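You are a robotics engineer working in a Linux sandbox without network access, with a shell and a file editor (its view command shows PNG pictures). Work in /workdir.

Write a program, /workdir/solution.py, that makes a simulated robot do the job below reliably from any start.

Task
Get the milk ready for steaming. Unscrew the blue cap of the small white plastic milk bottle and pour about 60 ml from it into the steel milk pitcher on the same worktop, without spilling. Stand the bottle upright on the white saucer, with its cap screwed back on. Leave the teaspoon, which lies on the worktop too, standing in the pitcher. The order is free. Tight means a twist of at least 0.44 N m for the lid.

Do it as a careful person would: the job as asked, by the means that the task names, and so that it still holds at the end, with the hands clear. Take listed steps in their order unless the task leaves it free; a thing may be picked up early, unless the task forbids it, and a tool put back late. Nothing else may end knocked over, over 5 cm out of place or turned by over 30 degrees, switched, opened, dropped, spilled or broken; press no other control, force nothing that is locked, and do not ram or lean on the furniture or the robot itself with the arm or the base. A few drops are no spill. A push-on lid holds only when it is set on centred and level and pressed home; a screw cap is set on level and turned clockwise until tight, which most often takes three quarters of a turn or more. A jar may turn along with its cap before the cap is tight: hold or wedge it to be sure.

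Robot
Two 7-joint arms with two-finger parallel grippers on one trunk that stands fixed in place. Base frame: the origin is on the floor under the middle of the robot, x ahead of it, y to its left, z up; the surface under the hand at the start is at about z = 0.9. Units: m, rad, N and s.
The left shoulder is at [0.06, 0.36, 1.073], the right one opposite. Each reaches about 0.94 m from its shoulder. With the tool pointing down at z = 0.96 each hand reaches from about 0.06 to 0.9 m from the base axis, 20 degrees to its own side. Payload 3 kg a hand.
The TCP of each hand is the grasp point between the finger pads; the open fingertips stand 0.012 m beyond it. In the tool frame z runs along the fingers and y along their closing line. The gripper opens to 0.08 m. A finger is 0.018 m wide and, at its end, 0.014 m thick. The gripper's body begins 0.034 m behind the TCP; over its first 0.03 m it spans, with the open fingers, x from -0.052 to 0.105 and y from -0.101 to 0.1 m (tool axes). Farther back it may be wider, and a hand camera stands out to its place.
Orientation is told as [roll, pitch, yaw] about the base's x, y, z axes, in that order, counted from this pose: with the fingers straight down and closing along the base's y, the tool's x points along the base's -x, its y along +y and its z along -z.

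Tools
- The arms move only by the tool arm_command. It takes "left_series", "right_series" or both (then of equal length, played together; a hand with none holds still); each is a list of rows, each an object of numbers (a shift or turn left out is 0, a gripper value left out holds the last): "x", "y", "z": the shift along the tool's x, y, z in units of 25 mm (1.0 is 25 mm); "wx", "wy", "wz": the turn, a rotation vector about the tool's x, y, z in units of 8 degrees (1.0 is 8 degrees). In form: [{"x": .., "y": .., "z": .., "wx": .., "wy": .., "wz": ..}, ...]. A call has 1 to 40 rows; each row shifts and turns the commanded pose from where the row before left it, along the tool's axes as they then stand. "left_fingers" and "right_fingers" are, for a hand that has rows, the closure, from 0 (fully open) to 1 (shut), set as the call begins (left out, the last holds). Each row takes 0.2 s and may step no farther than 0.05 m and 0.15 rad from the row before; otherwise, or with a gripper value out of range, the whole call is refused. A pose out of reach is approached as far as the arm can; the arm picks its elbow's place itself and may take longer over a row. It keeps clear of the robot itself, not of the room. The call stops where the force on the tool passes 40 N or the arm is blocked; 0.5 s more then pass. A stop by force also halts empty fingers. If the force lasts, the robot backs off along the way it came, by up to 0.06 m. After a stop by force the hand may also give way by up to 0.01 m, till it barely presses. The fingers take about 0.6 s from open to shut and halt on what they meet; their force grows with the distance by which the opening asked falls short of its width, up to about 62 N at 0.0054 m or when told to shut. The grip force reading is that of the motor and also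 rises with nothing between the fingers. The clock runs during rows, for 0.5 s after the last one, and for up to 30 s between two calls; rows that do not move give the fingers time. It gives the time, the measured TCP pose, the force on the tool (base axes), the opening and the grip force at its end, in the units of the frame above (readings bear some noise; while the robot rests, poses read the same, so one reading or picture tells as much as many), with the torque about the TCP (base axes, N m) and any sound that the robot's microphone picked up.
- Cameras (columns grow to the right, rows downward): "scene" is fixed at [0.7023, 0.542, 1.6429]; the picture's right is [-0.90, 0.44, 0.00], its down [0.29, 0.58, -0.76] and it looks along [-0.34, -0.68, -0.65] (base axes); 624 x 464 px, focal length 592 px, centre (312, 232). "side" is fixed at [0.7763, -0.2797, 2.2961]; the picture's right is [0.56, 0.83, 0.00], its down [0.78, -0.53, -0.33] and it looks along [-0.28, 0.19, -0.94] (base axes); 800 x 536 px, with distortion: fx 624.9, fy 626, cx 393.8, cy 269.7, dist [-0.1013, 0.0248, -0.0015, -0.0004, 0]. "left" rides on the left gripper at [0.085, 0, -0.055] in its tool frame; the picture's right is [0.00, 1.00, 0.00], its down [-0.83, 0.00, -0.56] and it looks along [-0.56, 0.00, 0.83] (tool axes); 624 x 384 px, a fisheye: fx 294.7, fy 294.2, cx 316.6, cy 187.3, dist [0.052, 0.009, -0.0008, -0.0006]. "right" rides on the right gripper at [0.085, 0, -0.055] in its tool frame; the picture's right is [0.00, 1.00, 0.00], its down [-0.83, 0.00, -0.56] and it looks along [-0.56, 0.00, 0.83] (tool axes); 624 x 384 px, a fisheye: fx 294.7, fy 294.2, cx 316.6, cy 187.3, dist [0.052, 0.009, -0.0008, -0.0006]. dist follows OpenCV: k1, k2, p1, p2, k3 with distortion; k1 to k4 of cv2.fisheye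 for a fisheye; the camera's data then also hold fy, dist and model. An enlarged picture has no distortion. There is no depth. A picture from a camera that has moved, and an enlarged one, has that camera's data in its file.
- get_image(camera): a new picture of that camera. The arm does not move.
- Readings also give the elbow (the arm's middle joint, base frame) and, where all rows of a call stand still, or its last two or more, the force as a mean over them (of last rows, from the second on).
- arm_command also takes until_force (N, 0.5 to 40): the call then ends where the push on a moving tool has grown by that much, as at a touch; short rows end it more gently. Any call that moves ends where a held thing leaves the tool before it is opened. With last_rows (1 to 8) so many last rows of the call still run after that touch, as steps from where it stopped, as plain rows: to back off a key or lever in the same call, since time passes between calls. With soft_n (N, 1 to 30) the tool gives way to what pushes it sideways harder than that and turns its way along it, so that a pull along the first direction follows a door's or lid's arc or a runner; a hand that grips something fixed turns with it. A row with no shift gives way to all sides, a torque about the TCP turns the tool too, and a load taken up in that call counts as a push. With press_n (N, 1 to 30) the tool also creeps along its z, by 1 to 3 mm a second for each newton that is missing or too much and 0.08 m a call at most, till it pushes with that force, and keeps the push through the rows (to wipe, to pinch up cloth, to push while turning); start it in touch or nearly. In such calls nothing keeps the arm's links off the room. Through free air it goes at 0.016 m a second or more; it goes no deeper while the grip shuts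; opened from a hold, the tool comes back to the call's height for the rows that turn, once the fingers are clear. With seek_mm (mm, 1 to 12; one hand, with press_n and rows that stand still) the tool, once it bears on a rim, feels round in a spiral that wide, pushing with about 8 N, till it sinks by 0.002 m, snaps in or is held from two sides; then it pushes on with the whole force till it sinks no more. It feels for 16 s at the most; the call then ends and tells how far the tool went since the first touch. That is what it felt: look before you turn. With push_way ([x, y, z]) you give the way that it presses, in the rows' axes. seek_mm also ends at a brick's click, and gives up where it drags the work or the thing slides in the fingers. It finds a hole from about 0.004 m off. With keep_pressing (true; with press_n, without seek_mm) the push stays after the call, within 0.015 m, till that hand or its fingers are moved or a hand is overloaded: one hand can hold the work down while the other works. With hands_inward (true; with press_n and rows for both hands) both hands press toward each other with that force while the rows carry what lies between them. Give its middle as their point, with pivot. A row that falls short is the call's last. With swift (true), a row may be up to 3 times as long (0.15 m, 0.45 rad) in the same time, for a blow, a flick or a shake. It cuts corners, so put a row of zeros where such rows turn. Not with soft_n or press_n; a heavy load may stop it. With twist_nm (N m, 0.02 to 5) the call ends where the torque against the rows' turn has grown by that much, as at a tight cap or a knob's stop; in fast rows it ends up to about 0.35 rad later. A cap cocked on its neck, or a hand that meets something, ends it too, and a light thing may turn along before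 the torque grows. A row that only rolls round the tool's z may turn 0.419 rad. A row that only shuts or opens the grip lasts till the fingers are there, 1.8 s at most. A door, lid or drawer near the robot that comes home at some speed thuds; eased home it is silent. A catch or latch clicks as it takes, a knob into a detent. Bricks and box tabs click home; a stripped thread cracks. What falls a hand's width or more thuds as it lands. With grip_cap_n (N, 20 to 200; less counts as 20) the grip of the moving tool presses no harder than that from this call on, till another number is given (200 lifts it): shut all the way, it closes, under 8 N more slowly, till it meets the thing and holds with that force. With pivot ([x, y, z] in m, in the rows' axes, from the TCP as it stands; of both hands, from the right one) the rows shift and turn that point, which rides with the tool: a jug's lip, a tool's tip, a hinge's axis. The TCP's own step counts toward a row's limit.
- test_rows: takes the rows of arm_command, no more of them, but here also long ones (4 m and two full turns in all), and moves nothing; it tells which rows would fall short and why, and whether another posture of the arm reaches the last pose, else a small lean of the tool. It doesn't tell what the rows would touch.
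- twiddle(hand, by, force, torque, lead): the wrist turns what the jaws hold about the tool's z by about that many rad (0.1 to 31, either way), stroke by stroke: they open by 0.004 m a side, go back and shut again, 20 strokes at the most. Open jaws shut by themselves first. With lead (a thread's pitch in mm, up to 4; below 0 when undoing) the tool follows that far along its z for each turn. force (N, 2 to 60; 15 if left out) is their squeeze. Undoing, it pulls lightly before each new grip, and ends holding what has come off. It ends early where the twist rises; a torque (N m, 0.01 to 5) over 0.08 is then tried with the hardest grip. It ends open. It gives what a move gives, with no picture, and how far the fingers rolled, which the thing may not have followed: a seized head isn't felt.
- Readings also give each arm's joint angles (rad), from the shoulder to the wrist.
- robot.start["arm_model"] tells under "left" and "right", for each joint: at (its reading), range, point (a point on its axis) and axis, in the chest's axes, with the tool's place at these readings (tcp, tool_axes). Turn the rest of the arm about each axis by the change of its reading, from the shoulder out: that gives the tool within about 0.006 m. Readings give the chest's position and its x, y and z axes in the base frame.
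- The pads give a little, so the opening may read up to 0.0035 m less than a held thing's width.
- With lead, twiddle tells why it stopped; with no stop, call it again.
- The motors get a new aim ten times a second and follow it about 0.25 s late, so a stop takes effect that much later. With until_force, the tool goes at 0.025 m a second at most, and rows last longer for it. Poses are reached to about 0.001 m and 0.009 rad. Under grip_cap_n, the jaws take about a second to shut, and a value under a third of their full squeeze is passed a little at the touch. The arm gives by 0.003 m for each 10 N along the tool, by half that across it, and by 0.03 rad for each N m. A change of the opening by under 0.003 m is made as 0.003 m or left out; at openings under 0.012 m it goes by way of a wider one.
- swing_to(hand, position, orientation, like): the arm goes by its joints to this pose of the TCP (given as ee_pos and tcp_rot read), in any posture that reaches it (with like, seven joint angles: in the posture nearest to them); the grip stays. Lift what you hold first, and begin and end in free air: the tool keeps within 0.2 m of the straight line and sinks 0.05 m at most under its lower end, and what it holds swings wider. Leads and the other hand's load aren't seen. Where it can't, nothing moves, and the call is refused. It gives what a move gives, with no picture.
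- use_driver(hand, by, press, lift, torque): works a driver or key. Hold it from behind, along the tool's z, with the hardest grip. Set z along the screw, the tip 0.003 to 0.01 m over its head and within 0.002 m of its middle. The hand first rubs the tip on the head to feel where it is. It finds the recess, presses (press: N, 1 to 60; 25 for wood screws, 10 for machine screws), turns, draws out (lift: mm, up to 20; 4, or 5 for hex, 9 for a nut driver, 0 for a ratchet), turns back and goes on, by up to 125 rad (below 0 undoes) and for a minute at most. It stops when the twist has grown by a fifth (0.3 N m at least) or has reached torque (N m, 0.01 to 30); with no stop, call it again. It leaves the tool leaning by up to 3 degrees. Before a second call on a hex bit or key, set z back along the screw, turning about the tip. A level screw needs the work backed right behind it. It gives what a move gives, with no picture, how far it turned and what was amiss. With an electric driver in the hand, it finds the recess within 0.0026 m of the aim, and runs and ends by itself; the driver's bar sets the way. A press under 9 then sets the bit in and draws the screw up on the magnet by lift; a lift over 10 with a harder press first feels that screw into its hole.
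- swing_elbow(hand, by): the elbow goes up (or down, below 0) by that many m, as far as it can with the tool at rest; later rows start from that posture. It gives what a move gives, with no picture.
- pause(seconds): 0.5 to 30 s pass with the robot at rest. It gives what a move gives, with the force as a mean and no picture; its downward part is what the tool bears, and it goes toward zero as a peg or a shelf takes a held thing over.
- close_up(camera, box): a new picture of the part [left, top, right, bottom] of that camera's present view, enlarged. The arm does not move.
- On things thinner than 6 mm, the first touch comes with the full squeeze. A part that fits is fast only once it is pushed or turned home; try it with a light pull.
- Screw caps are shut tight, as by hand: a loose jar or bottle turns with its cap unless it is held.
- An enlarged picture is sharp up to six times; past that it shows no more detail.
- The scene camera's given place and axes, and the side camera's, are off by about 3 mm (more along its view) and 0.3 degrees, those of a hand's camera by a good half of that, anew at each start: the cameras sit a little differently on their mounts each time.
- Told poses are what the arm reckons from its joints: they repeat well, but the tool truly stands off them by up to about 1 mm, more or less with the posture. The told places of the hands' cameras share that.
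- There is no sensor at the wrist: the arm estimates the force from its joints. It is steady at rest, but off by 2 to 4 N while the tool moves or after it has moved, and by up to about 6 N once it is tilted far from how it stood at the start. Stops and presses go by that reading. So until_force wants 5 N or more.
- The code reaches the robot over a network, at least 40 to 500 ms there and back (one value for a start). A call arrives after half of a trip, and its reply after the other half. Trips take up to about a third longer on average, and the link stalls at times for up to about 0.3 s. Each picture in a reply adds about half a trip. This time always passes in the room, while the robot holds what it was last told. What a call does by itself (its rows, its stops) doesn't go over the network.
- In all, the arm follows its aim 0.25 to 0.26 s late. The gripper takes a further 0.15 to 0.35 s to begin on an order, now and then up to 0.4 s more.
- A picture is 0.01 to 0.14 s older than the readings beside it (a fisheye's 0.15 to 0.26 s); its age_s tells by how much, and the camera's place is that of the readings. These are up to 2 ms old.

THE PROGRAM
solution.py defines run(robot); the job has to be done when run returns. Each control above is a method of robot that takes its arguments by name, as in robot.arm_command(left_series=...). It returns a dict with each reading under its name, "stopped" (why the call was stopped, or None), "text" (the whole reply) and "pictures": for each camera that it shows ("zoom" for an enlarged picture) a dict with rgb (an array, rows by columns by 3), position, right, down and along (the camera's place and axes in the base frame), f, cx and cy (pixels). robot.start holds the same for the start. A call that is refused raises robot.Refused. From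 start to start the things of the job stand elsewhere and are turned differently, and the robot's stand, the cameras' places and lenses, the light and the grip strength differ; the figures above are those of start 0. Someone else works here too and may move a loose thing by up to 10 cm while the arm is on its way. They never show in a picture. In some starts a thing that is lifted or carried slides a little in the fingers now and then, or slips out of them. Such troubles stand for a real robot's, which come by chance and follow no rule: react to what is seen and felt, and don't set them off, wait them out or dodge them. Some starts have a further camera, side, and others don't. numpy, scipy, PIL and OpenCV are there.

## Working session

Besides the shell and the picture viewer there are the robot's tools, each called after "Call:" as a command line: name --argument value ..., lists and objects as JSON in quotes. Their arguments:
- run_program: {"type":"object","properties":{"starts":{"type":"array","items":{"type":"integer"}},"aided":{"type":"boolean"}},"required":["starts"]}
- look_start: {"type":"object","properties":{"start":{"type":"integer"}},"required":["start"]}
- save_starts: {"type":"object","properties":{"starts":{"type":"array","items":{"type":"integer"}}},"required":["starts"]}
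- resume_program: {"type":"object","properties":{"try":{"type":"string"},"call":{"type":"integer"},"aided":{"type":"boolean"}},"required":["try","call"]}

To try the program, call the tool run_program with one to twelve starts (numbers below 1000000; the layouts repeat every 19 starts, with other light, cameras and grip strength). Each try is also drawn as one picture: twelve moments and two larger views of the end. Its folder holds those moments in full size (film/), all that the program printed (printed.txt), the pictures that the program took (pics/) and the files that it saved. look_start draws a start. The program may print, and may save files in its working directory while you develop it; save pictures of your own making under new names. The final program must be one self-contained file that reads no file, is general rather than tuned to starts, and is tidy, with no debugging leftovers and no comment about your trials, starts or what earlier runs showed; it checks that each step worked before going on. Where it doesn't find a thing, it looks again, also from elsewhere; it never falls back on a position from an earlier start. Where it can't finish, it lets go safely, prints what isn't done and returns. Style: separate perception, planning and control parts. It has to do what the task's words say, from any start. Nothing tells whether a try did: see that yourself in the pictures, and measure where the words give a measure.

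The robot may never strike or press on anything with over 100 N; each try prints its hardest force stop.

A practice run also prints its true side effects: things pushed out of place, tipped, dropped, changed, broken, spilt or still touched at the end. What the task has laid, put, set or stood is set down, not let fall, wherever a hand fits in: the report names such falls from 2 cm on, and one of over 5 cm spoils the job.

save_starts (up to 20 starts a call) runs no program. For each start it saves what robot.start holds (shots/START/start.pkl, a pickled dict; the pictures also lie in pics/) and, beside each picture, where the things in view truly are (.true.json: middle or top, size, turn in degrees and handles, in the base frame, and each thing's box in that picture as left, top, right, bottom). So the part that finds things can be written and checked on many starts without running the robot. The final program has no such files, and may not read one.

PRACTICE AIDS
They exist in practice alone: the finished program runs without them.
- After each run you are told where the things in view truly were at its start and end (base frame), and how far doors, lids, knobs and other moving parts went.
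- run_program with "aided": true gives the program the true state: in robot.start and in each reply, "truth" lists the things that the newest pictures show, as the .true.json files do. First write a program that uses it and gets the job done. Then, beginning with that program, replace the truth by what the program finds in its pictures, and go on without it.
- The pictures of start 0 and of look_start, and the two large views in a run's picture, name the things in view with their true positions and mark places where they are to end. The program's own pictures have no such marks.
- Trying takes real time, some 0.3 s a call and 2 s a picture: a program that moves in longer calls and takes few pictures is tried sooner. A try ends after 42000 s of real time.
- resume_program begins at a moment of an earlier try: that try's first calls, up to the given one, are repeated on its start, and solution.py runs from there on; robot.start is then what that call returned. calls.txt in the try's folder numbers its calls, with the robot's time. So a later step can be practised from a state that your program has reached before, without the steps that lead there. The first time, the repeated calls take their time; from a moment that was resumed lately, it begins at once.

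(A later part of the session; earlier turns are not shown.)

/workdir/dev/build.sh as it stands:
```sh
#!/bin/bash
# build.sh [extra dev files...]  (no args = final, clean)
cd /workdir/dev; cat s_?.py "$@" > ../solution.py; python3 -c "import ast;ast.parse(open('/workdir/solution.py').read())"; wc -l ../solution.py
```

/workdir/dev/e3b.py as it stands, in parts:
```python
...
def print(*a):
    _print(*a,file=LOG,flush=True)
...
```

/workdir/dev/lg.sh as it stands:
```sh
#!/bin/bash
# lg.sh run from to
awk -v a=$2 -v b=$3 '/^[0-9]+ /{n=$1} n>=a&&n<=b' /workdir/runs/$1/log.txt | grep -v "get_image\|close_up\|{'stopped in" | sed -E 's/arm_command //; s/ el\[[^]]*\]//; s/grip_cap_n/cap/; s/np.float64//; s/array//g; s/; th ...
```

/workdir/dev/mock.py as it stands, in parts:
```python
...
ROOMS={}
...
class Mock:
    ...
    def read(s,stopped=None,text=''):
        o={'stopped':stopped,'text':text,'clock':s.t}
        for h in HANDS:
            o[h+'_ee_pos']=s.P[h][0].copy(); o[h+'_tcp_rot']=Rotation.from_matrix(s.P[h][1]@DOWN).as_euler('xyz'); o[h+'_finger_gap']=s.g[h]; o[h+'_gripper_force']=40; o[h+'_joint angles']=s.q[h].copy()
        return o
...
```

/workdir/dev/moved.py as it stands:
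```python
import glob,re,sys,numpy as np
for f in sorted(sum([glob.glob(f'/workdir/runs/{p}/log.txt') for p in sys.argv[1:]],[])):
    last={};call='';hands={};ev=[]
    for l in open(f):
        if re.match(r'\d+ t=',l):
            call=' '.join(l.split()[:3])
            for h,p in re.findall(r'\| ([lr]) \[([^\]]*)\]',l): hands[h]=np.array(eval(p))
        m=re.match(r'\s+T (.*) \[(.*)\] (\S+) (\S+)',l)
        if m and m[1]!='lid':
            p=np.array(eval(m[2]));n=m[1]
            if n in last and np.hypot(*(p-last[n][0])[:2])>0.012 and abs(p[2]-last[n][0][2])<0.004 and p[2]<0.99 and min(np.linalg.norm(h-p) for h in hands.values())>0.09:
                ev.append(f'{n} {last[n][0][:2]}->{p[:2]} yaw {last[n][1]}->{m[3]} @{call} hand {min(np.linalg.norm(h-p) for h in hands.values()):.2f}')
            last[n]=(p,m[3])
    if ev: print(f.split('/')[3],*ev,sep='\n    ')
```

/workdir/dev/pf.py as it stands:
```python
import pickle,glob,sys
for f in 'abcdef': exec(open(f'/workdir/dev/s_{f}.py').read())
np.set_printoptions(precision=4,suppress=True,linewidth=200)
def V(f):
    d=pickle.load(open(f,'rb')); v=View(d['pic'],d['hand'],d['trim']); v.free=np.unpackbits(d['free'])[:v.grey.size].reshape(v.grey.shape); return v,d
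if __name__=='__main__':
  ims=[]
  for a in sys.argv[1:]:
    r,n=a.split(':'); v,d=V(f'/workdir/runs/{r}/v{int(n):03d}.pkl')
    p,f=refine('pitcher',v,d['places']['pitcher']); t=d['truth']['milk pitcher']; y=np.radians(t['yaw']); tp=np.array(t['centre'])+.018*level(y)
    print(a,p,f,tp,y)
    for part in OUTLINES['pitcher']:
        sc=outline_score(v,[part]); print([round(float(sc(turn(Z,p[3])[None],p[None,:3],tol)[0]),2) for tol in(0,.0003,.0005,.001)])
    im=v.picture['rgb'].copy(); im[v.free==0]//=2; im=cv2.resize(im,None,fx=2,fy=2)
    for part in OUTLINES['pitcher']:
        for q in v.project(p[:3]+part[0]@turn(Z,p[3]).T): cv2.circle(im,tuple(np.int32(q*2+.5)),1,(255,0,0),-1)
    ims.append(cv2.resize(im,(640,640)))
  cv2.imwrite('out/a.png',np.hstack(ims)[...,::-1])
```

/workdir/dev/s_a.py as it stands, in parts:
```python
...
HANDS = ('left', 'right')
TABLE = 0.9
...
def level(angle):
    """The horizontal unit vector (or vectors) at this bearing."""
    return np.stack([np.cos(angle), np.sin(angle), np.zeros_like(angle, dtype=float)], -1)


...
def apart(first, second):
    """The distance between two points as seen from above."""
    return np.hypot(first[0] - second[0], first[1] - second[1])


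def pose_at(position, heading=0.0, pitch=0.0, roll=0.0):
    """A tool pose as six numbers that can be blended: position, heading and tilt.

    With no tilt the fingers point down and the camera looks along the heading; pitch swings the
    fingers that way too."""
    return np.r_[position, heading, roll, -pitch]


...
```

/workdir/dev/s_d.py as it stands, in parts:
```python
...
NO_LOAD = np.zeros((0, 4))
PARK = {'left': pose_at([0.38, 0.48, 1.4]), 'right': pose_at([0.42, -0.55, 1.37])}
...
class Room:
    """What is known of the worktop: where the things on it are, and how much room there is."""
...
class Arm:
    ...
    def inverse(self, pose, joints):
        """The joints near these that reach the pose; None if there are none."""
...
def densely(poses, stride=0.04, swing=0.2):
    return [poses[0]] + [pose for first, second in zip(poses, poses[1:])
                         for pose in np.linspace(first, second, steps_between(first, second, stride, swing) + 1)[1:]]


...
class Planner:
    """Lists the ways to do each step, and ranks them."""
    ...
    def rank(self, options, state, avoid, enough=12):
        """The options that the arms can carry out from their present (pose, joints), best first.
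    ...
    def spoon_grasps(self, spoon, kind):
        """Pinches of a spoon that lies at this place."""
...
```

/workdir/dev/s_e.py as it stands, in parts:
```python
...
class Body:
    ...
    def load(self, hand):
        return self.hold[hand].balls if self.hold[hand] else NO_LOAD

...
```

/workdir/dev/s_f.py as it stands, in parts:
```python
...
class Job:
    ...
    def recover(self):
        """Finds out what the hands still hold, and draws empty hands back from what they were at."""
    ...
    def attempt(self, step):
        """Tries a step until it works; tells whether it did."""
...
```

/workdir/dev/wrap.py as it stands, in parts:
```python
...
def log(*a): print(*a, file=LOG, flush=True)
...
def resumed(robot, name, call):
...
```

```bash
cd /workdir/dev; python3 moved.py '00[5-9]_*' '01*' | cut -c1-200 | head -50; ./lg.sh 017_start54 172 200 200
```

```text
009_start50
    teaspoon [0.632 0.158]->[0.535 0.131] yaw 131.0->129.0 @134 t=291.7 lift_spoon/approach hand 0.13
016_start49
    teaspoon [0.588 0.205]->[0.59  0.298] yaw 11.0->-14.0 @171 t=336.7 lift_spoon/approach hand 0.11
017_start54
    teaspoon [0.9   0.065]->[0.979 0.09 ] yaw 165.0->180.0 @183 t=367.2 lift_spoon/approach hand 0.09
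173 t=341.1 find/go {right: 6} | r [0.695, -0.0906, 1.1999] [0.0, 0.002, 0.393] F[0.8, 0.8, 1.4] g0.0698 0.2 
   refine bottle [ 0.6997 -0.0895  0.908   0.    ] 0.92
176 t=347.6 park/travel {right: 24} | r [0.4213, -0.5516, 1.3678] [0.005, -0.002, 0.002] F[0.5, 0.9, 1.2] g0.0698 0.1 
   choose None 0.1 s
   choose ('left', ([ 0.8936,  0.0658,  0.9159, -3.397 ,  0.    ,  0.5236]), 1.15, 3) 2.7 s
178 t=358.0 approach/go {left: 40} | l [0.842, 0.0897, 1.1657] [-0.002, 0.517, 2.957] F[-0.3, 0.8, -0.7] g0.0696 0.0 
179 t=360.8 approach/go {left: 10} | l [0.8788, 0.0692, 1.0557] [-0.001, 0.524, 2.887] F[-0.7, 1.1, 0.0] g0.0696 0.1 
   refine spoon [0.9029 0.0642 0.9    2.8942] 0.52
182 t=364.8 lift_spoon/approach {left: 5, left_fingers: 0.725, cap: 200} | l [0.8787, 0.0693, 1.0557] [-0.001, 0.524, 2.887] F[-0.8, 1.1, 0.1] g0.0219 0.1 
183 t=367.2 lift_spoon/approach {left: 8} | l [0.8943, 0.066, 0.941] [-0.001, 0.524, 2.885] F[-1.7, 1.3, 0.1] g0.0219 0.1 
      T teaspoon [0.979, 0.09, 0.907] 180.0 13
   refine spoon [ 0.908   0.0582  0.9    -0.1994] 0.11
   refine spoon [ 0.9799  0.0879  0.9    -3.0784] 0.49
187 t=371.6 lift_spoon/approach {left: 8} | l [0.8809, 0.0718, 1.0557] [0.004, 0.522, 2.904] F[-0.5, 0.5, -1.7] g0.0219 0.0 
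   TROUBLE no clear way was found
188 t=375.4 attempt/recover pause {seconds: 1.5} 
189 t=377.4 attempt/recover {left: 6} | l [0.8379, 0.0833, 1.1339] [0.005, 0.522, 2.904] F[0.1, 1.3, -1.0] g0.0219 0.1 
190 t=386.2 park/travel {left: 40} | l [0.433, 0.4316, 1.3891] [0.004, 0.065, -0.431] F[0.8, 0.2, -1.1] g0.0219 0.0 
191 t=389.2 park/travel {left: 11} | l [0.3808, 0.4804, 1.3991] [-0.002, 0.005, -0.005] F[1.4, 0.4, 0.3] g0.0219 0.0 
   choose None 0.1 s
   TROUBLE no clear way was found
192 t=393.2 attempt/recover pause {seconds: 1.5} 
   choose None 0.1 s
   TROUBLE no clear way was found
193 t=397.3 attempt/recover pause {seconds: 1.5} 
   choose None 0.1 s
   TROUBLE no clear way was found
194 t=401.5 attempt/recover pause {seconds: 1.5} 
   choose None 0.1 s
   TROUBLE no clear way was found
195 t=405.7 attempt/recover pause {seconds: 1.5} 
   choose None 0.1 s
   TROUBLE no clear way was found
196 t=409.7 attempt/recover pause {seconds: 1.5} 
   choose None 0.1 s
   TROUBLE no clear way was found
197 t=413.6 let_go/recover pause {seconds: 1.5} 
```

```bash
cd /workdir/dev; cat > far3.py <<'E'
from pf import *
exec(open('mock.py').read().split('def where')[0].split("np.set_printoptions")[1].split('\n',1)[1])
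for k in eval(sys.argv[1]):
    R=pickle.load(open(ROOMS[k],'rb')); P=Planner(R['start']); pl=dict(R['places']); P.room=Room(pl,R['bare'],R['open']); s0=pl['spoon'].copy()
    pl['bottle']=np.r_[pl['saucer'][:2],TABLE+.008,0]
    state={}
    for h in HANDS:
        a=P.arms[h]; q=np.array(R['start'][h+'_joint angles']); p0=pose_at(R['start'][h+'_ee_pos'])
        for p in densely([p0,PARK[h]]): q=a.inverse(p,q)
        state[h]=(PARK[h],q)
    av={h:NO_LOAD for h in HANDS}
    for dy in -20,20:
        row=[]
        for a in np.radians(np.arange(-120,121,30)):
            pl['spoon']=s0+np.r_[.09*level(a),np.radians(dy)]; r='-'
            for kind in 'stand','carry','reach':
                o=P.rank(P.spoon_grasps(pl['spoon'],kind),state,av,1)
                if o and (kind!='stand' or o[0].cost<12): r='%s%.0f'%(kind[0],o[0].cost); break
            row.append('%s(%.2f)'%(r,apart(pl['spoon'],P.arms['left'].shoulder)))
        print(k,dy,*row,flush=True)
E
(python3 far3.py 7,8 > out/m1.txt & python3 far3.py 14,16 > out/m2.txt; wait); cat out/m1.txt out/m2.txt
```

```text
7 -20 s1(0.82) s3(0.87) r11(0.91) -(0.93) -(0.93) c10(0.91) s3(0.88) s2(0.83) s8(0.79)
7 20 c1(0.82) c2(0.87) -(0.91) -(0.93) -(0.93) -(0.91) c8(0.88) s8(0.83) s5(0.79)
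8 -20 c0(0.80) c1(0.85) c3(0.89) c3(0.91) c4(0.91) c3(0.89) c2(0.85) c2(0.81) c1(0.76)
8 20 s2(0.80) s5(0.85) c8(0.89) -(0.91) -(0.91) c9(0.89) c3(0.85) c3(0.81) c1(0.76)
14 -20 s3(0.81) s3(0.86) c3(0.90) c11(0.92) c15(0.92) c11(0.90) c8(0.86) c4(0.82) c2(0.77)
14 20 s2(0.81) s1(0.86) s2(0.90) s4(0.92) s7(0.92) s10(0.90) c8(0.86) s10(0.82) s7(0.77)
16 -20 c3(0.88) c10(0.93) r4(0.96) -(0.98) -(0.98) r6(0.95) c3(0.91) c2(0.87) c1(0.83)
16 20 c5(0.88) c7(0.93) r11(0.96) -(0.98) -(0.98) r4(0.95) c3(0.91) c1(0.87) c1(0.83)
```

```bash
cd /workdir/dev; cat x1.py x2.py; grep -n "^18[5-9]\|^17[0-9]" ../runs/017_start54/calls.txt | head; ls ../runs/016_start39/ | head -3; grep -n "TROUBLE\|left the tool" ../runs/016_start39/log.txt | head -5 | cut -c1-250
```

```text
def run(robot):
    try: experiment(robot)
    except Exception: log(traceback.format_exc()); print(traceback.format_exc()[-300:])
def experiment(robot):
    job = resumed(robot, '014_start55', 52); b = job.body; pl = job.planner
    def test(tag):
        ranked = pl.rank(pl.pours(b.hold['right']), b.state(), {h: b.balls(other(h)) for h in HANDS})
        log('   >>>', tag, b.state()['right'][1], b.readings['right_elbow'], [(round(np.degrees(o.heading)), round(o.cost, 1), b.can_follow('right', o.route + o.poses[1:])) for o in ranked])
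    test('as is')
    for by in (0.03, -0.05, -0.05, -0.05):
        try: r = b.call('swing_elbow', hand='right', by=by); log(r['text'][:150])
        except Trouble: continue
        test(by)
    for d in ([0.03, 0, 0], [0, 0, 0], [0.05, 0.05, 0], [0, 0, 0]):
        b.move('right', shifted(STATION, d)); log('   >>>', d, b.state()['right'][1], b.readings['right_elbow'])
_main = run
def run(robot):
    sp = [t for t in robot.start['truth'] if t['name'] == 'teaspoon'][0]['centre']
    near = lambda x, y: abs(sp[0] - x) + abs(sp[1] - y) < .012
    try:
        if near(.606, .125): spoons(Job(Proxy(robot)), 0)
        elif near(.78, .141): spoons(Job(Proxy(robot)), 1)
        elif near(.573, .096): sticking(Job(Proxy(robot)))
        else: _main(robot)
    except Exception: log(traceback.format_exc()); print(traceback.format_exc()[-200:])
def spoons(job, v):
    b = job.body; job.survey(); job.park('right')
    k = 0
    for skew, mode in itertools.product((15, 30, 0), ('60', '20', 'pos', 'pre')):
      for sign in (1, -1):
        k += 1; pitch = (-28, -35, -42)[(k + v) % 3]
        def opts():
            for o in job.planner.spoon_grasps(True):
                sk = np.degrees(wrap(o.poses[2][3] - job.places['spoon'][3] - np.pi))
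                if o.hand == 'left' and abs(sk - sign * skew) < 2 and abs(np.degrees(-o.poses[2][5]) - pitch) < 1: yield o
        try: o = job.approach('spoon', opts)
        except Trouble: continue
        b.move('left', shifted(o.poses[2], 0.006 * Z), pace=0.7)
        if b.touch('left', shifted(o.poses[2], -0.005 * Z), 5.0): b.move('left', shifted(b.pose('left'), 0.0007 * Z))
        t0 = TRUTH['teaspoon']['tilt']
        if mode == 'pre': b.fingers('left', 0.012); b.fingers('left', 0.009)
        g = b.fingers('left', 0.004, 200, 7) if mode == 'pos' else b.grip('left', 60 if mode == '60' else 20)
        p = b.pose('left'); t1 = TRUTH['teaspoon']['tilt']; b.play({'left': [shifted(p, z * Z) for z in (.003, .007, .01, .01)]}); b.look('left')
        log('   >>>', skew * sign, mode, pitch, 'was', t0, 'gap', g, b.gap('left'), b.readings['left_gripper_force'], 'tilt', t1, TRUTH['teaspoon']['tilt'], TRUTH['teaspoon']['centre'][2])
        b.play({'left': [shifted(p, z * Z) for z in (.006, .002, .001)]}); b.fingers('left', 0.025); b.move('left', o.poses[0])
        job.places['spoon'] = np.r_[TRUTH['teaspoon']['centre'][:2], TABLE, np.radians(TRUTH['teaspoon']['yaw'])]
def sticking(job):
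    b = job.body; job.survey(); job.lift_bottle('left'); job.hand_over(); b.hold['left'] = None; b.fingers('left', 0.06)
    rng = np.random.default_rng(1); top = np.array(TRUTH['lid']['centre']) + 0.008 * Z
    for k, (force, depth) in itertools.product(range(9), ((60, .009), (60, .004), (38, .009), (38, .004), (60, .007))):
        p = pose_at(top - (depth + rng.uniform(-.001, .001)) * Z + np.r_[rng.normal(0, .001, 2), 0], -1.2 + rng.uniform(-.25, .25))
        b.move('left', p); g = b.grip('left', force); b.play({'left': [shifted(p, z * Z) for z in (.001, .002, .002, .002, .001, 0)]})
        b.fingers('left', 0.052); F = np.array(b.readings['left_contact_force']); off = to_tool(b.pose('left'), np.array(TRUTH['lid']['centre']))
        log('   >>>', force, depth, g, b.gap('left'), 'Fy', round(F @ axes_of(p)[:, 1], 1), 'off', round(off[1] * 1e3, 1))
        if abs(F @ axes_of(p)[:, 1]) > 4: b.fingers('left', 0.08); log('   >>>>> stuck?', b.readings['left_contact_force'], b.gap('left'))
170:170 337.3 s arm_command
171:171 338.9 s arm_command
172:172 339.2 s test_rows
173:173 341.1 s arm_command
174:174 341.4 s get_image
175:175 341.8 s close_up
176:176 347.6 s arm_command
177:177 349.3 s test_rows
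178:178 358.0 s arm_command
179:179 360.8 s arm_command
calls.txt
film
film.png
286:157 t=310.7 approach/go arm_command {right: 23} | r [0.5004, -0.1619, 1.1885] [0.005, 0.007, 0.431] F[-0.3, 0.3, -2.2] g0.018 0.1 el[0.05, -0.34, 1.4] | STOP stopped in row 7 (right hand): the held thing left the tool; the commanded pose is now t
287:    {'heard': 'thud', 'stopped in row 7 (right hand)': 'the held thing left the tool; the commanded pose is now the measured one'} [[-0.02, 0.08, -0.02]]
291:   TROUBLE the right hand did not get where it was sent (stopped in row 7 (right hand): the held thing left the tool; the commanded pose is now the measured one)
449:   TROUBLE the bottle is not to be seen
605:   TROUBLE the bottle is not to be seen
```

```bash
cd /workdir/dev; cat > x3.py <<'E'
def run(robot):
    try:
        t = robot.start['clock']
        name, call = {372: ('017_start54', 187), 311: ('016_start39', 157)}[round(t)]
        job = resumed(robot, name, call)
        job.recover()
        steps = [job.stand_bottle, job.stand_spoon] if name == '016_start39' else [job.stand_spoon]
        for step in steps + [job.let_go]: print(step.__name__, job.attempt(step))
    except Exception: log(traceback.format_exc()); print(traceback.format_exc()[-300:])
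E
./build.sh wrap.py x3.py; grep -E "^187 " ../runs/017_start54/calls.txt;  grep -E "^157 " ../runs/016_start39/calls.txt
```

```text
1889 ../solution.py
187 371.6 s arm_command
157 310.7 s arm_command
```

Call:
resume_program --try "017_start54" --call 187 --aided true

```text
start 54: the program ran to its end; ended at 919 s after 299 calls; force stops 0; side effects: none; picture: runs/018_start54/film.png
truly, at the start (base frame, m): milk bottle middle [0.553, -0.094, 0.976], turned -108.0 degrees; milk pitcher middle [0.438, 0.192, 0.948], turned 124.0 degrees; saucer middle [0.695, -0.093, 0.909], turned -69.0 degrees; teaspoon middle [0.9, 0.065, 0.907], turned 165.0 degrees; steam wand middle [0.571, 0.375, 1.104], turned to 42.0 degrees (shut 0.0, open 65.0); lid middle [0.553, -0.094, 1.048], turned -108.0 degrees; power button middle [0.595, 0.456, 1.164], slid to -0.0 (shut 0.0, open 0.002); espresso button middle [0.621, 0.467, 1.164], slid to -0.0 (shut 0.0, open 0.002); chocolate syrup lid middle [0.388, -0.484, 1.104], turned to 163.0 degrees (shut 0.0, open 165.0); long coffee button middle [0.646, 0.479, 1.164], slid to -0.0 (shut 0.0, open 0.002); steam dial middle [0.637, 0.465, 1.123], turned to 0.0 degrees (shut 0.0, open -60.0); rinse button middle [0.671, 0.491, 1.164], slid to -0.0 (shut 0.0, open 0.002); stemmed glass middle [0.455, -0.415, 0.981], turned 90.0 degrees; syrup cap middle [0.453, -0.619, 1.202], turned 130.0 degrees; chocolate syrup bottle middle [0.407, -0.523, 1.003], turned 116.0 degrees; shot glass middle [0.611, -0.459, 0.934], turned 20.0 degrees
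truly, at the end (base frame, m): milk bottle middle [0.695, -0.093, 0.987], turned 139.0 degrees; milk pitcher middle [0.438, 0.192, 0.948], turned 124.0 degrees; saucer middle [0.695, -0.093, 0.909], turned -69.0 degrees; teaspoon middle [0.459, 0.131, 0.961], turned -100.0 degrees; syrup cap middle [0.453, -0.619, 1.202], turned 130.0 degrees; chocolate syrup lid middle [0.388, -0.484, 1.104], turned to 163.0 degrees (shut 0.0, open 165.0); hopper lid middle [0.56, 0.656, 1.222], turned 25.0 degrees; power button middle [0.595, 0.456, 1.164], slid to -0.0 (shut 0.0, open 0.002); espresso button middle [0.621, 0.467, 1.164], slid to -0.0 (shut 0.0, open 0.002); long coffee button middle [0.646, 0.479, 1.164], slid to -0.0 (shut 0.0, open 0.002); syrup bottle middle [0.453, -0.619, 1.054], turned 130.0 degrees; steam wand middle [0.571, 0.375, 1.104], turned to 42.0 degrees (shut 0.0, open 65.0); rinse button middle [0.671, 0.491, 1.164], slid to -0.0 (shut 0.0, open 0.002); steam dial middle [0.637, 0.465, 1.123], turned to 0.0 degrees (shut 0.0, open -60.0); chocolate syrup bottle middle [0.407, -0.523, 1.003], turned 116.0 degrees; coffee machine middle [0.578, 0.593, 1.063], turned 25.0 degrees
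truly, parts that move: steam wand turns from 0 (shut) to 65 (open) degrees: 42 at the start, 42 to 42 on the way, 42 at the end; power button slides from 0 (shut) to 2 (open) mm: -0 at the start, -0 to -0 on the way, -0 at the end; espresso button slides from 0 (shut) to 2 (open) mm: -0 at the start, -0 to -0 on the way, -0 at the end; chocolate syrup lid turns from 0 (shut) to 165 (open) degrees: 163 at the start, 163 to 163 on the way, 163 at the end; long coffee button slides from 0 (shut) to 2 (open) mm: -0 at the start, -0 to -0 on the way, -0 at the end; steam dial turns from 0 (shut) to -60 (open) degrees: 0 at the start, 0 to 0 on the way, 0 at the end; rinse button slides from 0 (shut) to 2 (open) mm: -0 at the start, -0 to -0 on the way, -0 at the end; top island drawer slides from 0 (shut) to 420 (open) mm: 0 at the start, 0 to 0 on the way, 0 at the end
Trouble: no clear way was found
Trouble: the left hand did not get where it was sent (stopped in row 10 (left hand): the held thing left the tool; the commanded pose is now the measured one)
Trouble: the right hand did not get where it was sent (stopped in row 18 (right hand): the held thing left the tool; the commanded pose is now the measured one)
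Trouble: the spoon does not stay in place
Trouble: no clear way was found
Trouble: no clear way was found
Trouble: the spoon does not stay in place
stand_spoon False
let_go True
```

Call:
resume_program --try "016_start39" --call 157 --aided true

```text
start 39: the program ran to its end; ended at 553 s after 134 calls; force stops 0; side effects: none; picture: runs/019_start39/film.png
truly, at the start (base frame, m): milk bottle middle [0.479, -0.151, 0.976], turned -143.0 degrees; milk pitcher middle [0.376, 0.01, 0.948], turned 15.0 degrees; saucer middle [0.683, -0.219, 0.909], turned 91.0 degrees; teaspoon middle [0.548, 0.069, 0.907], turned 97.0 degrees; lid middle [0.479, -0.151, 1.048], turned -143.0 degrees; steam wand middle [0.521, 0.375, 1.104], turned to 42.0 degrees (shut 0.0, open 65.0); power button middle [0.545, 0.455, 1.164], slid to -0.0 (shut 0.0, open 0.002); espresso button middle [0.571, 0.467, 1.164], slid to -0.0 (shut 0.0, open 0.002); long coffee button middle [0.596, 0.479, 1.164], slid to -0.0 (shut 0.0, open 0.002); steam dial middle [0.587, 0.465, 1.123], turned to 0.0 degrees (shut 0.0, open -60.0); rinse button middle [0.621, 0.491, 1.164], slid to -0.0 (shut 0.0, open 0.002); chocolate syrup lid middle [0.338, -0.484, 1.104], turned to 163.0 degrees (shut 0.0, open 165.0); stemmed glass middle [0.405, -0.415, 0.981], turned 90.0 degrees; shot glass middle [0.561, -0.459, 0.934], turned 20.0 degrees; syrup cap middle [0.403, -0.619, 1.202], turned 130.0 degrees; shot glass middle [0.513, -0.53, 0.934], turned 130.0 degrees
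truly, at the end (base frame, m): milk bottle middle [0.683, -0.219, 0.987], turned -167.0 degrees; milk pitcher middle [0.377, 0.018, 0.948], turned 20.0 degrees; saucer middle [0.683, -0.219, 0.909], turned 91.0 degrees; teaspoon middle [0.394, 0.012, 0.968], turned 115.0 degrees; syrup cap middle [0.403, -0.619, 1.202], turned 130.0 degrees; hopper lid middle [0.51, 0.656, 1.222], turned 25.0 degrees; chocolate syrup lid middle [0.338, -0.484, 1.104], turned to 163.0 degrees (shut 0.0, open 165.0); steam wand middle [0.521, 0.375, 1.104], turned to 42.0 degrees (shut 0.0, open 65.0); syrup bottle middle [0.403, -0.619, 1.054], turned 130.0 degrees; coffee machine middle [0.528, 0.593, 1.063], turned 25.0 degrees; chocolate syrup bottle middle [0.357, -0.523, 1.003], turned 116.0 degrees; stemmed glass middle [0.405, -0.415, 0.981], turned 90.0 degrees; coffee bean bag middle [0.527, -0.715, 1.002]; water tank middle [0.464, 0.555, 1.0], turned 25.0 degrees
truly, parts that move: steam wand turns from 0 (shut) to 65 (open) degrees: 42 at the start, 42 to 42 on the way, 42 at the end; power button slides from 0 (shut) to 2 (open) mm: -0 at the start, -0 to -0 on the way, -0 at the end; espresso button slides from 0 (shut) to 2 (open) mm: -0 at the start, -0 to -0 on the way, -0 at the end; long coffee button slides from 0 (shut) to 2 (open) mm: -0 at the start, -0 to -0 on the way, -0 at the end; steam dial turns from 0 (shut) to -60 (open) degrees: 0 at the start, 0 to 0 on the way, 0 at the end; rinse button slides from 0 (shut) to 2 (open) mm: -0 at the start, -0 to -0 on the way, -0 at the end; chocolate syrup lid turns from 0 (shut) to 165 (open) degrees: 163 at the start, 163 to 163 on the way, 163 at the end
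Trouble: the bottle has turned out to be the lying bottle
stand_bottle True
stand_spoon True
let_go True
```

```bash
cd /workdir/dev; ./lg.sh 018_start54 187 420 190 | grep -v "refine.* 0\.[012]" | head -150
```

```text
188 t=373.9 recover pause {seconds: 1.5} 
189 t=375.9 recover {left: 6} | l [0.8377, 0.0828, 1.1341] [0.005, 0.522, 2.904] F[0.2, 0.9, -1.2] g0.0219 0.1 
190 t=384.7 park/travel {left: 40} | l [0.4344, 0.4317, 1.3879] [-0.005, 0.07, -0.436] F[0.8, -0.2, -0.4] g0.0219 0.0 
191 t=387.6 park/travel {left: 11} | l [0.3796, 0.4799, 1.4003] [0.005, 0.0, 0.0] F[0.9, 0.3, -0.2] g0.0219 0.2 
   choose None 0.1 s
   choose ('left', ([ 0.8949,  0.0662,  0.9159, -3.389 ,  0.    ,  0.5236]), 1.15, 3) 3.1 s
   choose ('left', ([ 0.8949,  0.0662,  0.9159, -3.389 ,  0.    ,  0.5236]), 1.15, 3) 3.0 s
194 t=399.4 approach/go {left: 40} | l [0.8444, 0.0894, 1.1662] [0.0, 0.515, 2.962] F[-0.1, 1.2, 0.0] g0.0219 0.0 
195 t=402.2 approach/go {left: 10} | l [0.8766, 0.0727, 1.0554] [-0.002, 0.525, 2.901] F[-1.3, -0.2, 1.4] g0.0219 0.0 
   TROUBLE no clear way was found
199 t=408.0 attempt/recover pause {seconds: 1.5} 
200 t=409.9 attempt/recover {left: 6} | l [0.833, 0.084, 1.1341] [0.0, 0.525, 2.901] F[-0.3, 0.9, -0.4] g0.0219 0.0 
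201 t=418.8 park/travel {left: 40} | l [0.4411, 0.4256, 1.3848] [-0.003, 0.077, -0.499] F[2.2, 0.5, 0.3] g0.0219 0.1 
202 t=422.0 park/travel {left: 12} | l [0.3801, 0.48, 1.4008] [0.003, 0.0, -0.003] F[1.8, 0.2, -0.2] g0.0219 0.1 
   choose None 0.1 s
   choose None 1.4 s
   choose ('left', ([ 0.9229,  0.0886,  0.9159, -3.1256,  0.    ,  0.733 ]), 4.23, 3) 4.1 s
204 t=433.5 approach/go {left: 40} | l [0.8851, 0.1046, 1.1635] [0.0, 0.728, -3.086] F[-1.6, 0.6, 0.1] g0.0219 0.0 
205 t=436.0 approach/go {left: 9} | l [0.9078, 0.0931, 1.0564] [0.009, 0.731, -3.119] F[-0.2, 0.9, 0.6] g0.0219 0.0 
208 t=439.1 lift_spoon/approach {left: 5, left_fingers: 0.425, cap: 200} | l [0.9077, 0.093, 1.0562] [0.009, 0.731, -3.119] F[-0.3, 1.0, 0.6] g0.0459 0.2 
209 t=441.5 lift_spoon/approach {left: 8} | l [0.9241, 0.0891, 0.9404] [-0.007, 0.733, -3.138] F[-0.8, 0.3, 0.1] g0.0459 0.1 
212 t=446.6 fetch_spoon/lift_spoon {until_force: 5.0, left: 15} | l [0.9205, 0.0867, 0.9147] [0.0, 0.738, -3.11] F[-0.4, -0.5, 0.5] g0.0459 0.2 | STOP row 15 (left hand): touch
213 t=448.0 fetch_spoon/lift_spoon {left: 3} | l [0.9206, 0.0869, 0.9147] [0.0, 0.74, -3.11] F[-0.5, -0.3, -0.1] g0.0459 0.1 
214 t=451.7 lift_spoon/take {left: 9, left_fingers: 1.0, cap: 60} | l [0.9207, 0.0863, 0.917] [0.005, 0.736, -3.107] F[-0.8, 0.6, 1.6] g0.0066 53.7 
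      T teaspoon [0.979, 0.067, 0.924] 162.0 82
215 t=453.5 fetch_spoon/lift_spoon {left: 5} | l [0.9202, 0.0872, 0.9426] [0.003, 0.735, -3.108] F[-0.1, 1.1, -0.5] g0.0066 54.3 
      T teaspoon [0.979, 0.067, 0.949] 162.0 82
   choose ('left', ([ 0.5175, -0.0946,  0.9159, -1.2612, -0.    ,  0.733 ]), 1.09, 3) 2.6 s
   choose ('left', ([ 0.5104, -0.0876,  0.9509, -1.2612, -0.    ,  0.733 ]), 7.19, 4) 0.7 s
218 t=457.6 put_aside/go {left: 40} | l [0.8967, 0.0858, 1.0458] [-0.004, 0.736, -3.019] F[1.4, 0.9, -0.2] g0.0 40.7 | STOP row 10 (left hand): the held thing left the tool
    {'heard': 'thud', 'row 10 (left hand)': 'the held thing left the tool
      T teaspoon [0.983, 0.07, 0.907] 158.0 18
   TROUBLE the left hand did not get where it was sent (row 10 (left hand): the held thing left the tool
219 t=459.9 attempt/recover pause {seconds: 1.5} 
220 t=461.8 attempt/recover {left: 6} | l [0.8362, 0.078, 1.1134] [-0.002, 0.735, -3.021] F[-0.2, 0.5, -1.6] g0.0 40.7 
221 t=470.6 park/travel {left: 40} | l [0.4381, 0.4263, 1.3854] [0.002, 0.098, -0.403] F[1.3, 0.7, -0.5] g0.0 40.9 
222 t=473.6 park/travel {left: 11} | l [0.3801, 0.4803, 1.4004] [-0.002, 0.003, 0.002] F[1.1, 0.2, -1.6] g0.0 40.5 
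   choose ('left', ([ 0.7229,  0.138 ,  1.2   , -0.323 ,  0.    ,  0.    ]), 0.03, 1) 0.5 s
224 t=478.5 find/go {left: 19} | l [0.7235, 0.1371, 1.2007] [0.002, 0.0, -0.326] F[2.0, 0.6, 0.1] g0.0 41.8 
228 t=485.6 park/travel {left: 22} | l [0.3792, 0.4803, 1.3986] [-0.005, -0.002, -0.002] F[2.3, 0.6, 0.4] g0.0 41.0 
   choose None 0.1 s
   choose None 1.2 s
   choose ('left', ([ 0.9355,  0.0922,  0.9159, -3.5531,  0.    ,  0.733 ]), 4.11, 3) 4.2 s
230 t=496.9 approach/go {left: 40} | l [0.8638, 0.1312, 1.1754] [-0.007, 0.682, 2.967] F[-1.0, 1.2, -1.2] g0.0 40.7 
231 t=500.4 approach/go {left: 14} | l [0.917, 0.098, 1.0551] [0.002, 0.731, 2.73] F[-1.4, -0.5, 0.8] g0.0 41.0 
234 t=503.6 lift_spoon/approach {left: 5, left_fingers: 0.425, cap: 200} | l [0.917, 0.0981, 1.0554] [0.002, 0.731, 2.73] F[-1.4, -0.6, 0.6] g0.0459 0.1 
235 t=505.9 lift_spoon/approach {left: 8} | l [0.9319, 0.0902, 0.9413] [0.0, 0.74, 2.745] F[-0.4, 2.1, -0.4] g0.0459 0.1 
238 t=511.1 fetch_spoon/lift_spoon {until_force: 5.0, left: 16} | l [0.9324, 0.0961, 0.9149] [-0.002, 0.735, 2.681] F[-1.0, 1.3, 0.6] g0.0459 0.0 | STOP row 16 (left hand): touch
239 t=512.5 fetch_spoon/lift_spoon {left: 3} | l [0.9324, 0.096, 0.9149] [-0.004, 0.735, 2.688] F[-0.8, 1.2, -1.0] g0.0459 0.0 
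240 t=515.7 lift_spoon/take {left: 9, left_fingers: 1.0, cap: 60} | l [0.9321, 0.0962, 0.9159] [-0.004, 0.735, 2.688] F[-0.4, 0.3, -0.6] g0.0078 54.0 
      T teaspoon [0.992, 0.085, 0.916] 171.0 92
241 t=517.5 fetch_spoon/lift_spoon {left: 5} | l [0.9324, 0.0964, 0.9429] [-0.004, 0.735, 2.688] F[-0.4, 0.5, -0.9] g0.0078 54.0 
      T teaspoon [0.992, 0.085, 0.943] 171.0 92
   choose ('left', ([ 0.5175, -0.0946,  0.9159, -1.2612, -0.    ,  0.733 ]), 2.64, 3) 4.0 s
   choose ('left', ([ 0.5104, -0.0876,  0.9509, -1.2612, -0.    ,  0.733 ]), 7.92, 4) 0.9 s
244 t=527.8 put_aside/go {left: 39} | l [0.5092, -0.0866, 0.9529] [-0.005, 0.731, -1.272] F[2.6, -0.6, -0.2] g0.0078 54.3 
      T teaspoon [0.474, -0.036, 0.953] -56.0 92
245 t=529.5 put_aside/put_down {left: 5} | l [0.5178, -0.0948, 0.9237] [-0.005, 0.731, -1.263] F[2.6, -1.8, -1.1] g0.0078 53.9 
      T teaspoon [0.482, -0.045, 0.923] -56.0 92
246 t=531.6 put_aside/put_down {until_force: 7.0, left: 10} | l [0.5172, -0.0943, 0.916] [0.005, 0.735, -1.257] F[3.1, -2.0, 1.6] g0.0078 54.6 | STOP row 7 (left hand): touch
      T teaspoon [0.482, -0.044, 0.916] -56.0 92
247 t=533.8 put_aside/put_down {left: 5, left_fingers: 0.678, cap: 200} | l [0.5172, -0.0943, 0.916] [0.005, 0.735, -1.257] F[2.8, -2.3, 0.8] g0.0258 0.1 
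      T teaspoon [0.486, -0.039, 0.908] -57.0 30
248 t=535.4 put_aside/put_down {left: 4} | l [0.5179, -0.0946, 0.9509] [0.005, 0.733, -1.257] F[3.1, -0.2, -1.2] g0.0258 0.0 
      T teaspoon [0.491, -0.036, 0.907] -57.0 13
249 t=543.8 park/travel {left: 38} | l [0.3799, 0.4783, 1.4019] [0.004, 0.005, 0.005] F[1.8, 0.4, -0.1] g0.0258 0.1 
   choose ('right', ([ 0.4904, -0.01  ,  0.916 ,  1.8804,  0.    ,  0.6109]), 0.32, 3) 1.1 s
   choose ('right', ([ 0.4904, -0.01  ,  0.916 ,  1.8804,  0.    ,  0.6109]), 0.32, 3) 1.0 s
252 t=552.4 approach/go {right: 34} | r [0.4909, -0.0103, 1.0561] [0.0, 0.611, 1.883] F[1.1, 1.5, -1.2] g0.0698 0.1 
   refine spoon [ 0.4878 -0.0326  0.9    -0.9847] 0.47
   choose ('right', ([ 0.4704, -0.0063,  0.916 ,  2.1569,  0.    ,  0.6109]), 0.52, 3) 1.0 s
257 t=556.4 approach/go {right: 5} | r [0.4701, -0.0062, 1.0561] [-0.002, 0.608, 2.157] F[0.1, -1.3, -0.9] g0.0698 0.1 
   refine spoon [ 0.4891 -0.0344  0.9    -0.9735] 0.45
260 t=559.9 lift_spoon/approach {right: 5, right_fingers: 0.725, cap: 200} | r [0.4701, -0.0062, 1.056] [-0.002, 0.608, 2.157] F[0.1, -1.4, -0.8] g0.0219 0.0 
261 t=562.3 lift_spoon/approach {right: 8} | r [0.4712, -0.0084, 0.9408] [-0.002, 0.618, 2.164] F[0.2, -0.3, -0.6] g0.0219 0.0 
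   refine spoon [ 0.4891 -0.0346  0.9    -0.9783] 0.43
264 t=567.0 fetch_spoon/lift_spoon {until_force: 5.0, right: 15} | r [0.4712, -0.0085, 0.9152] [0.0, 0.609, 2.164] F[0.3, -1.7, 1.1] g0.0219 0.0 | STOP row 15 (right hand): touch
265 t=568.4 fetch_spoon/lift_spoon {right: 3} | r [0.4712, -0.0086, 0.9157] [-0.002, 0.609, 2.164] F[0.6, -1.4, 0.4] g0.0219 0.0 
266 t=571.4 lift_spoon/take {right: 9, right_fingers: 1.0, cap: 60} | r [0.4712, -0.0086, 0.9156] [-0.002, 0.609, 2.164] F[0.6, -1.4, 0.6] g0.006 54.0 
      T teaspoon [0.49, -0.037, 0.907] -58.0 13
267 t=573.1 fetch_spoon/lift_spoon {right: 5} | r [0.4712, -0.009, 0.9437] [-0.002, 0.609, 2.164] F[1.5, 0.0, -0.2] g0.006 53.8 
      T teaspoon [0.49, -0.037, 0.935] -58.0 13
   choose ('right', ([ 0.4223,  0.1989,  1.0061,  0.6418, -0.    , -0.8029]), 0.1, 3) 1.0 s
   choose ('right', ([ 0.438 ,  0.2106,  1.1296,  0.6418, -0.    , -0.8029]), 5.41, 4) 0.8 s
270 t=578.3 stand_spoon/go {right: 40} | r [0.4556, 0.1014, 1.0463] [0.004, 0.613, 1.409] F[0.3, 1.0, -0.2] g0.0 42.0 | STOP row 18 (right hand): the held thing left the tool
      T teaspoon [0.459, 0.131, 0.961] -100.0 64
   TROUBLE the right hand did not get where it was sent (row 18 (right hand): the held thing left the tool
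271 t=580.6 attempt/recover pause {seconds: 1.5} 
272 t=582.7 recover/raise_elbow swing_elbow {hand: left, by: 0.039} | l [0.3792, 0.4787, 1.4018] [0.004, 0.005, 0.004] F[1.2, 1.4, -1.3] g0.0258 0.2 
273 t=584.7 attempt/recover {right: 6} | r [0.4424, 0.1246, 1.1193] [0.003, 0.61, 1.41] F[1.4, -0.4, -0.1] g0.0 41.2 
274 t=591.8 park/travel {right: 32} | r [0.4192, -0.55, 1.3717] [-0.003, -0.003, -0.002] F[2.2, -1.0, -0.3] g0.0 41.3 
   choose ('left', ([ 0.439 ,  0.0008,  1.2   , -0.7583,  0.    ,  0.    ]), 0.0, 1) 0.6 s
276 t=596.8 find/go {left: 19} | l [0.4385, 0.0004, 1.2] [0.004, 0.004, -0.758] F[0.5, 0.5, 1.3] g0.0258 0.1 
280 t=604.1 park/travel {left: 23} | l [0.3803, 0.4811, 1.3972] [-0.003, 0.005, -0.002] F[0.5, -0.9, 0.2] g0.0258 0.0 
   choose None 0.0 s
   choose ('left', ([ 0.4691,  0.1339,  0.9217, -1.3489,  0.1745,  0.733 ]), 10.56, 3) 1.6 s
   choose ('left', ([ 0.4691,  0.1339,  0.9217, -1.3489,  0.1745,  0.733 ]), 10.56, 3) 1.8 s
283 t=612.7 approach/go {left: 30} | l [0.4712, 0.1335, 1.0635] [0.215, 0.723, -1.263] F[2.3, -0.2, -0.4] g0.0258 0.2 
   choose ('left', ([ 0.4758,  0.1446,  1.2   , -0.4777,  0.    ,  0.    ]), 0.0, 1) 0.9 s
290 t=622.0 find/go {left: 26} | l [0.4758, 0.1444, 1.1995] [0.002, 0.005, -0.48] F[0.5, 0.3, -0.2] g0.0258 0.1 
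   choose ('left', ([0.4412, 0.2431, 1.2   , 0.0459, 0.    , 0.    ]), 0.52, 1) 0.8 s
295 t=626.7 find/go {left: 8} | l [0.4412, 0.2429, 1.1998] [0.0, -0.002, 0.045] F[0.7, 0.4, -0.1] g0.0258 0.1 
   choose ('left', ([ 0.4032,  0.0696,  1.2   , -0.4777,  0.    ,  0.    ]), 0.0, 1) 0.7 s
302 t=632.3 find/go {left: 8} | l [0.403, 0.0695, 1.1996] [0.002, -0.004, -0.475] F[1.0, 1.0, -0.5] g0.0258 0.1 
   choose ('left', ([ 0.3535,  0.0679,  0.913 , -1.5947,  0.    ,  0.    ]), 0.08, 3) 2.4 s
307 t=640.1 approach/go {left: 20} | l [0.3537, 0.0679, 1.0534] [0.004, -0.002, -1.598] F[0.9, 0.5, -0.9] g0.0258 0.1 
   choose ('left', ([ 0.3536,  0.0729,  1.2   , -0.7737,  0.    ,  0.    ]), 0.0, 1) 0.8 s
313 t=647.1 find/go {left: 17} | l [0.3539, 0.0732, 1.1999] [-0.007, 0.002, -0.77] F[0.3, 1.3, 0.6] g0.0258 0.0 
   choose ('left', ([ 0.3473,  0.0758,  0.913 , -1.4739,  0.    ,  0.    ]), 0.14, 3) 2.3 s
317 t=652.8 approach/go {left: 15} | l [0.3479, 0.076, 1.0528] [0.0, 0.005, -1.475] F[1.6, 1.1, 0.6] g0.0258 0.0 
   choose ('left', ([ 0.3468,  0.0807,  1.2   , -0.7716,  0.    ,  0.    ]), 0.0, 1) 0.7 s
322 t=659.1 find/go {left: 16} | l [0.3465, 0.0806, 1.1999] [0.004, 0.002, -0.773] F[2.0, 0.9, -0.2] g0.0258 0.1 
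   choose ('left', ([ 0.3431,  0.083 ,  0.913 , -1.5419,  0.    ,  0.    ]), 0.21, 3) 2.3 s
326 t=665.1 approach/go {left: 16} | l [0.3428, 0.0823, 1.0528] [0.001, -0.002, -1.543] F[1.2, 0.5, -0.1] g0.0258 0.0 
   choose ('left', ([ 0.343 ,  0.088 ,  1.2   , -0.7652,  0.    ,  0.    ]), 0.0, 1) 0.7 s
332 t=672.1 find/go {left: 17} | l [0.3431, 0.0887, 1.1997] [-0.005, 0.0, -0.766] F[1.5, 0.4, -0.4] g0.0258 0.2 
   choose ('left', ([ 0.3422,  0.0865,  0.913 , -1.5307,  0.    ,  0.    ]), 0.25, 3) 2.6 s
336 t=678.1 approach/go {left: 16} | l [0.3427, 0.0862, 1.0529] [0.004, 0.001, -1.527] F[0.4, 1.5, -0.2] g0.0258 0.0 
   choose ('left', ([ 0.342 ,  0.0915,  1.2   , -0.7606,  0.    ,  0.    ]), 0.0, 1) 0.8 s
342 t=685.0 find/go {left: 17} | l [0.3417, 0.0917, 1.2003] [-0.003, -0.004, -0.764] F[1.2, 0.9, -0.3] g0.0258 0.1 
   choose ('left', ([ 0.3425,  0.0901,  0.913 , -1.5419,  0.    ,  0.    ]), 0.27, 3) 2.4 s
346 t=690.9 approach/go {left: 16} | l [0.3428, 0.0907, 1.0527] [-0.004, 0.007, -1.539] F[1.8, 1.2, 0.9] g0.0258 0.0 
   TROUBLE the spoon does not stay in place
351 t=695.6 attempt/recover pause {seconds: 1.5} 
352 t=697.6 attempt/recover {left: 6} | l [0.3429, 0.0907, 1.1431] [-0.002, 0.007, -1.539] F[1.2, 2.5, -1.2] g0.0258 0.1 
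353 t=703.6 park/travel {left: 26} | l [0.3803, 0.4804, 1.3988] [0.0, 0.002, -0.003] F[1.3, 0.9, -0.7] g0.0258 0.1 
   choose ('left', ([ 0.3424,  0.0951,  1.2   , -0.753 ,  0.    ,  0.    ]), 0.0, 1) 0.5 s
355 t=708.1 find/go {left: 17} | l [0.344, 0.0945, 1.2006] [-0.002, -0.003, -0.745] F[1.7, 1.3, 0.5] g0.0258 0.1 
358 t=713.9 park/travel {left: 20} | l [0.3821, 0.48, 1.4006] [-0.002, 0.0, -0.007] F[2.3, -0.7, -0.4] g0.0258 0.0 
   choose ('left', ([ 0.3432,  0.0696,  0.916 , -1.5451,  0.    ,  0.6109]), 0.32, 3) 1.1 s
   choose ('left', ([ 0.3432,  0.0696,  0.916 , -1.5451,  0.    ,  0.6109]), 0.32, 3) 1.0 s
361 t=721.8 approach/go {left: 31} | l [0.3443, 0.0699, 1.0551] [0.0, 0.611, -1.543] F[2.0, 0.2, 0.6] g0.0258 0.1 
   choose ('left', ([ 0.3424,  0.1011,  1.2   , -0.7416,  0.    ,  0.    ]), 0.0, 1) 0.8 s
368 t=730.6 find/go {left: 24} | l [0.3424, 0.1013, 1.2] [0.007, 0.002, -0.745] F[2.1, 0.7, -0.7] g0.0258 0.0 
   choose ('left', ([ 0.3425,  0.0681,  0.916 , -1.5371,  0.    ,  0.6109]), 0.32, 3) 1.2 s
372 t=737.3 approach/go {left: 23} | l [0.3417, 0.0675, 1.0565] [-0.005, 0.604, -1.532] F[2.1, -1.5, 0.2] g0.0258 0.1 
   choose ('left', ([ 0.3526,  0.0637,  0.916 , -1.4323,  0.    ,  0.6109]), 0.32, 3) 1.2 s
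376 t=740.3 approach/go {left: 4} | l [0.3528, 0.0633, 1.0561] [0.0, 0.612, -1.436] F[2.6, -0.6, -0.6] g0.0258 0.0 
   choose ('left', ([ 0.3482,  0.0949,  1.2   , -0.7431,  0.    ,  0.    ]), 0.0, 1) 1.0 s
383 t=749.0 find/go {left: 23} | l [0.3478, 0.0951, 1.1997] [0.0, -0.002, -0.745] F[2.2, 1.3, -1.2] g0.0258 0.1 
   choose ('left', ([ 0.3441,  0.0681,  0.916 , -1.5243,  0.    ,  0.6109]), 0.32, 3) 1.1 s
387 t=755.5 approach/go {left: 22} | l [0.3444, 0.0688, 1.0558] [0.002, 0.616, -1.522] F[2.7, -1.4, -0.8] g0.0258 0.1 
   TROUBLE no clear way was found
391 t=759.8 attempt/recover pause {seconds: 1.5} 
392 t=761.7 attempt/recover {left: 6} | l [0.3465, 0.0166, 1.1291] [0.002, 0.616, -1.522] F[1.1, -0.9, -1.5] g0.0258 0.1 
393 t=768.9 park/travel {left: 32} | l [0.3802, 0.4811, 1.3992] [0.0, 0.0, -0.003] F[1.5, 1.4, -0.6] g0.0258 0.1 
   choose None 0.0 s
   choose ('right', ([0.3574, 0.076 , 0.913 , 1.7493, 0.    , 0.    ]), 0.05, 3) 2.4 s
   choose ('right', ([0.3574, 0.076 , 0.913 , 1.7493, 0.    , 0.    ]), 0.05, 3) 2.5 s
396 t=777.5 approach/go {right: 29} | r [0.3554, 0.0767, 1.0538] [0.005, -0.002, 1.751] F[0.2, 0.4, 0.6] g0.0 41.8 
```

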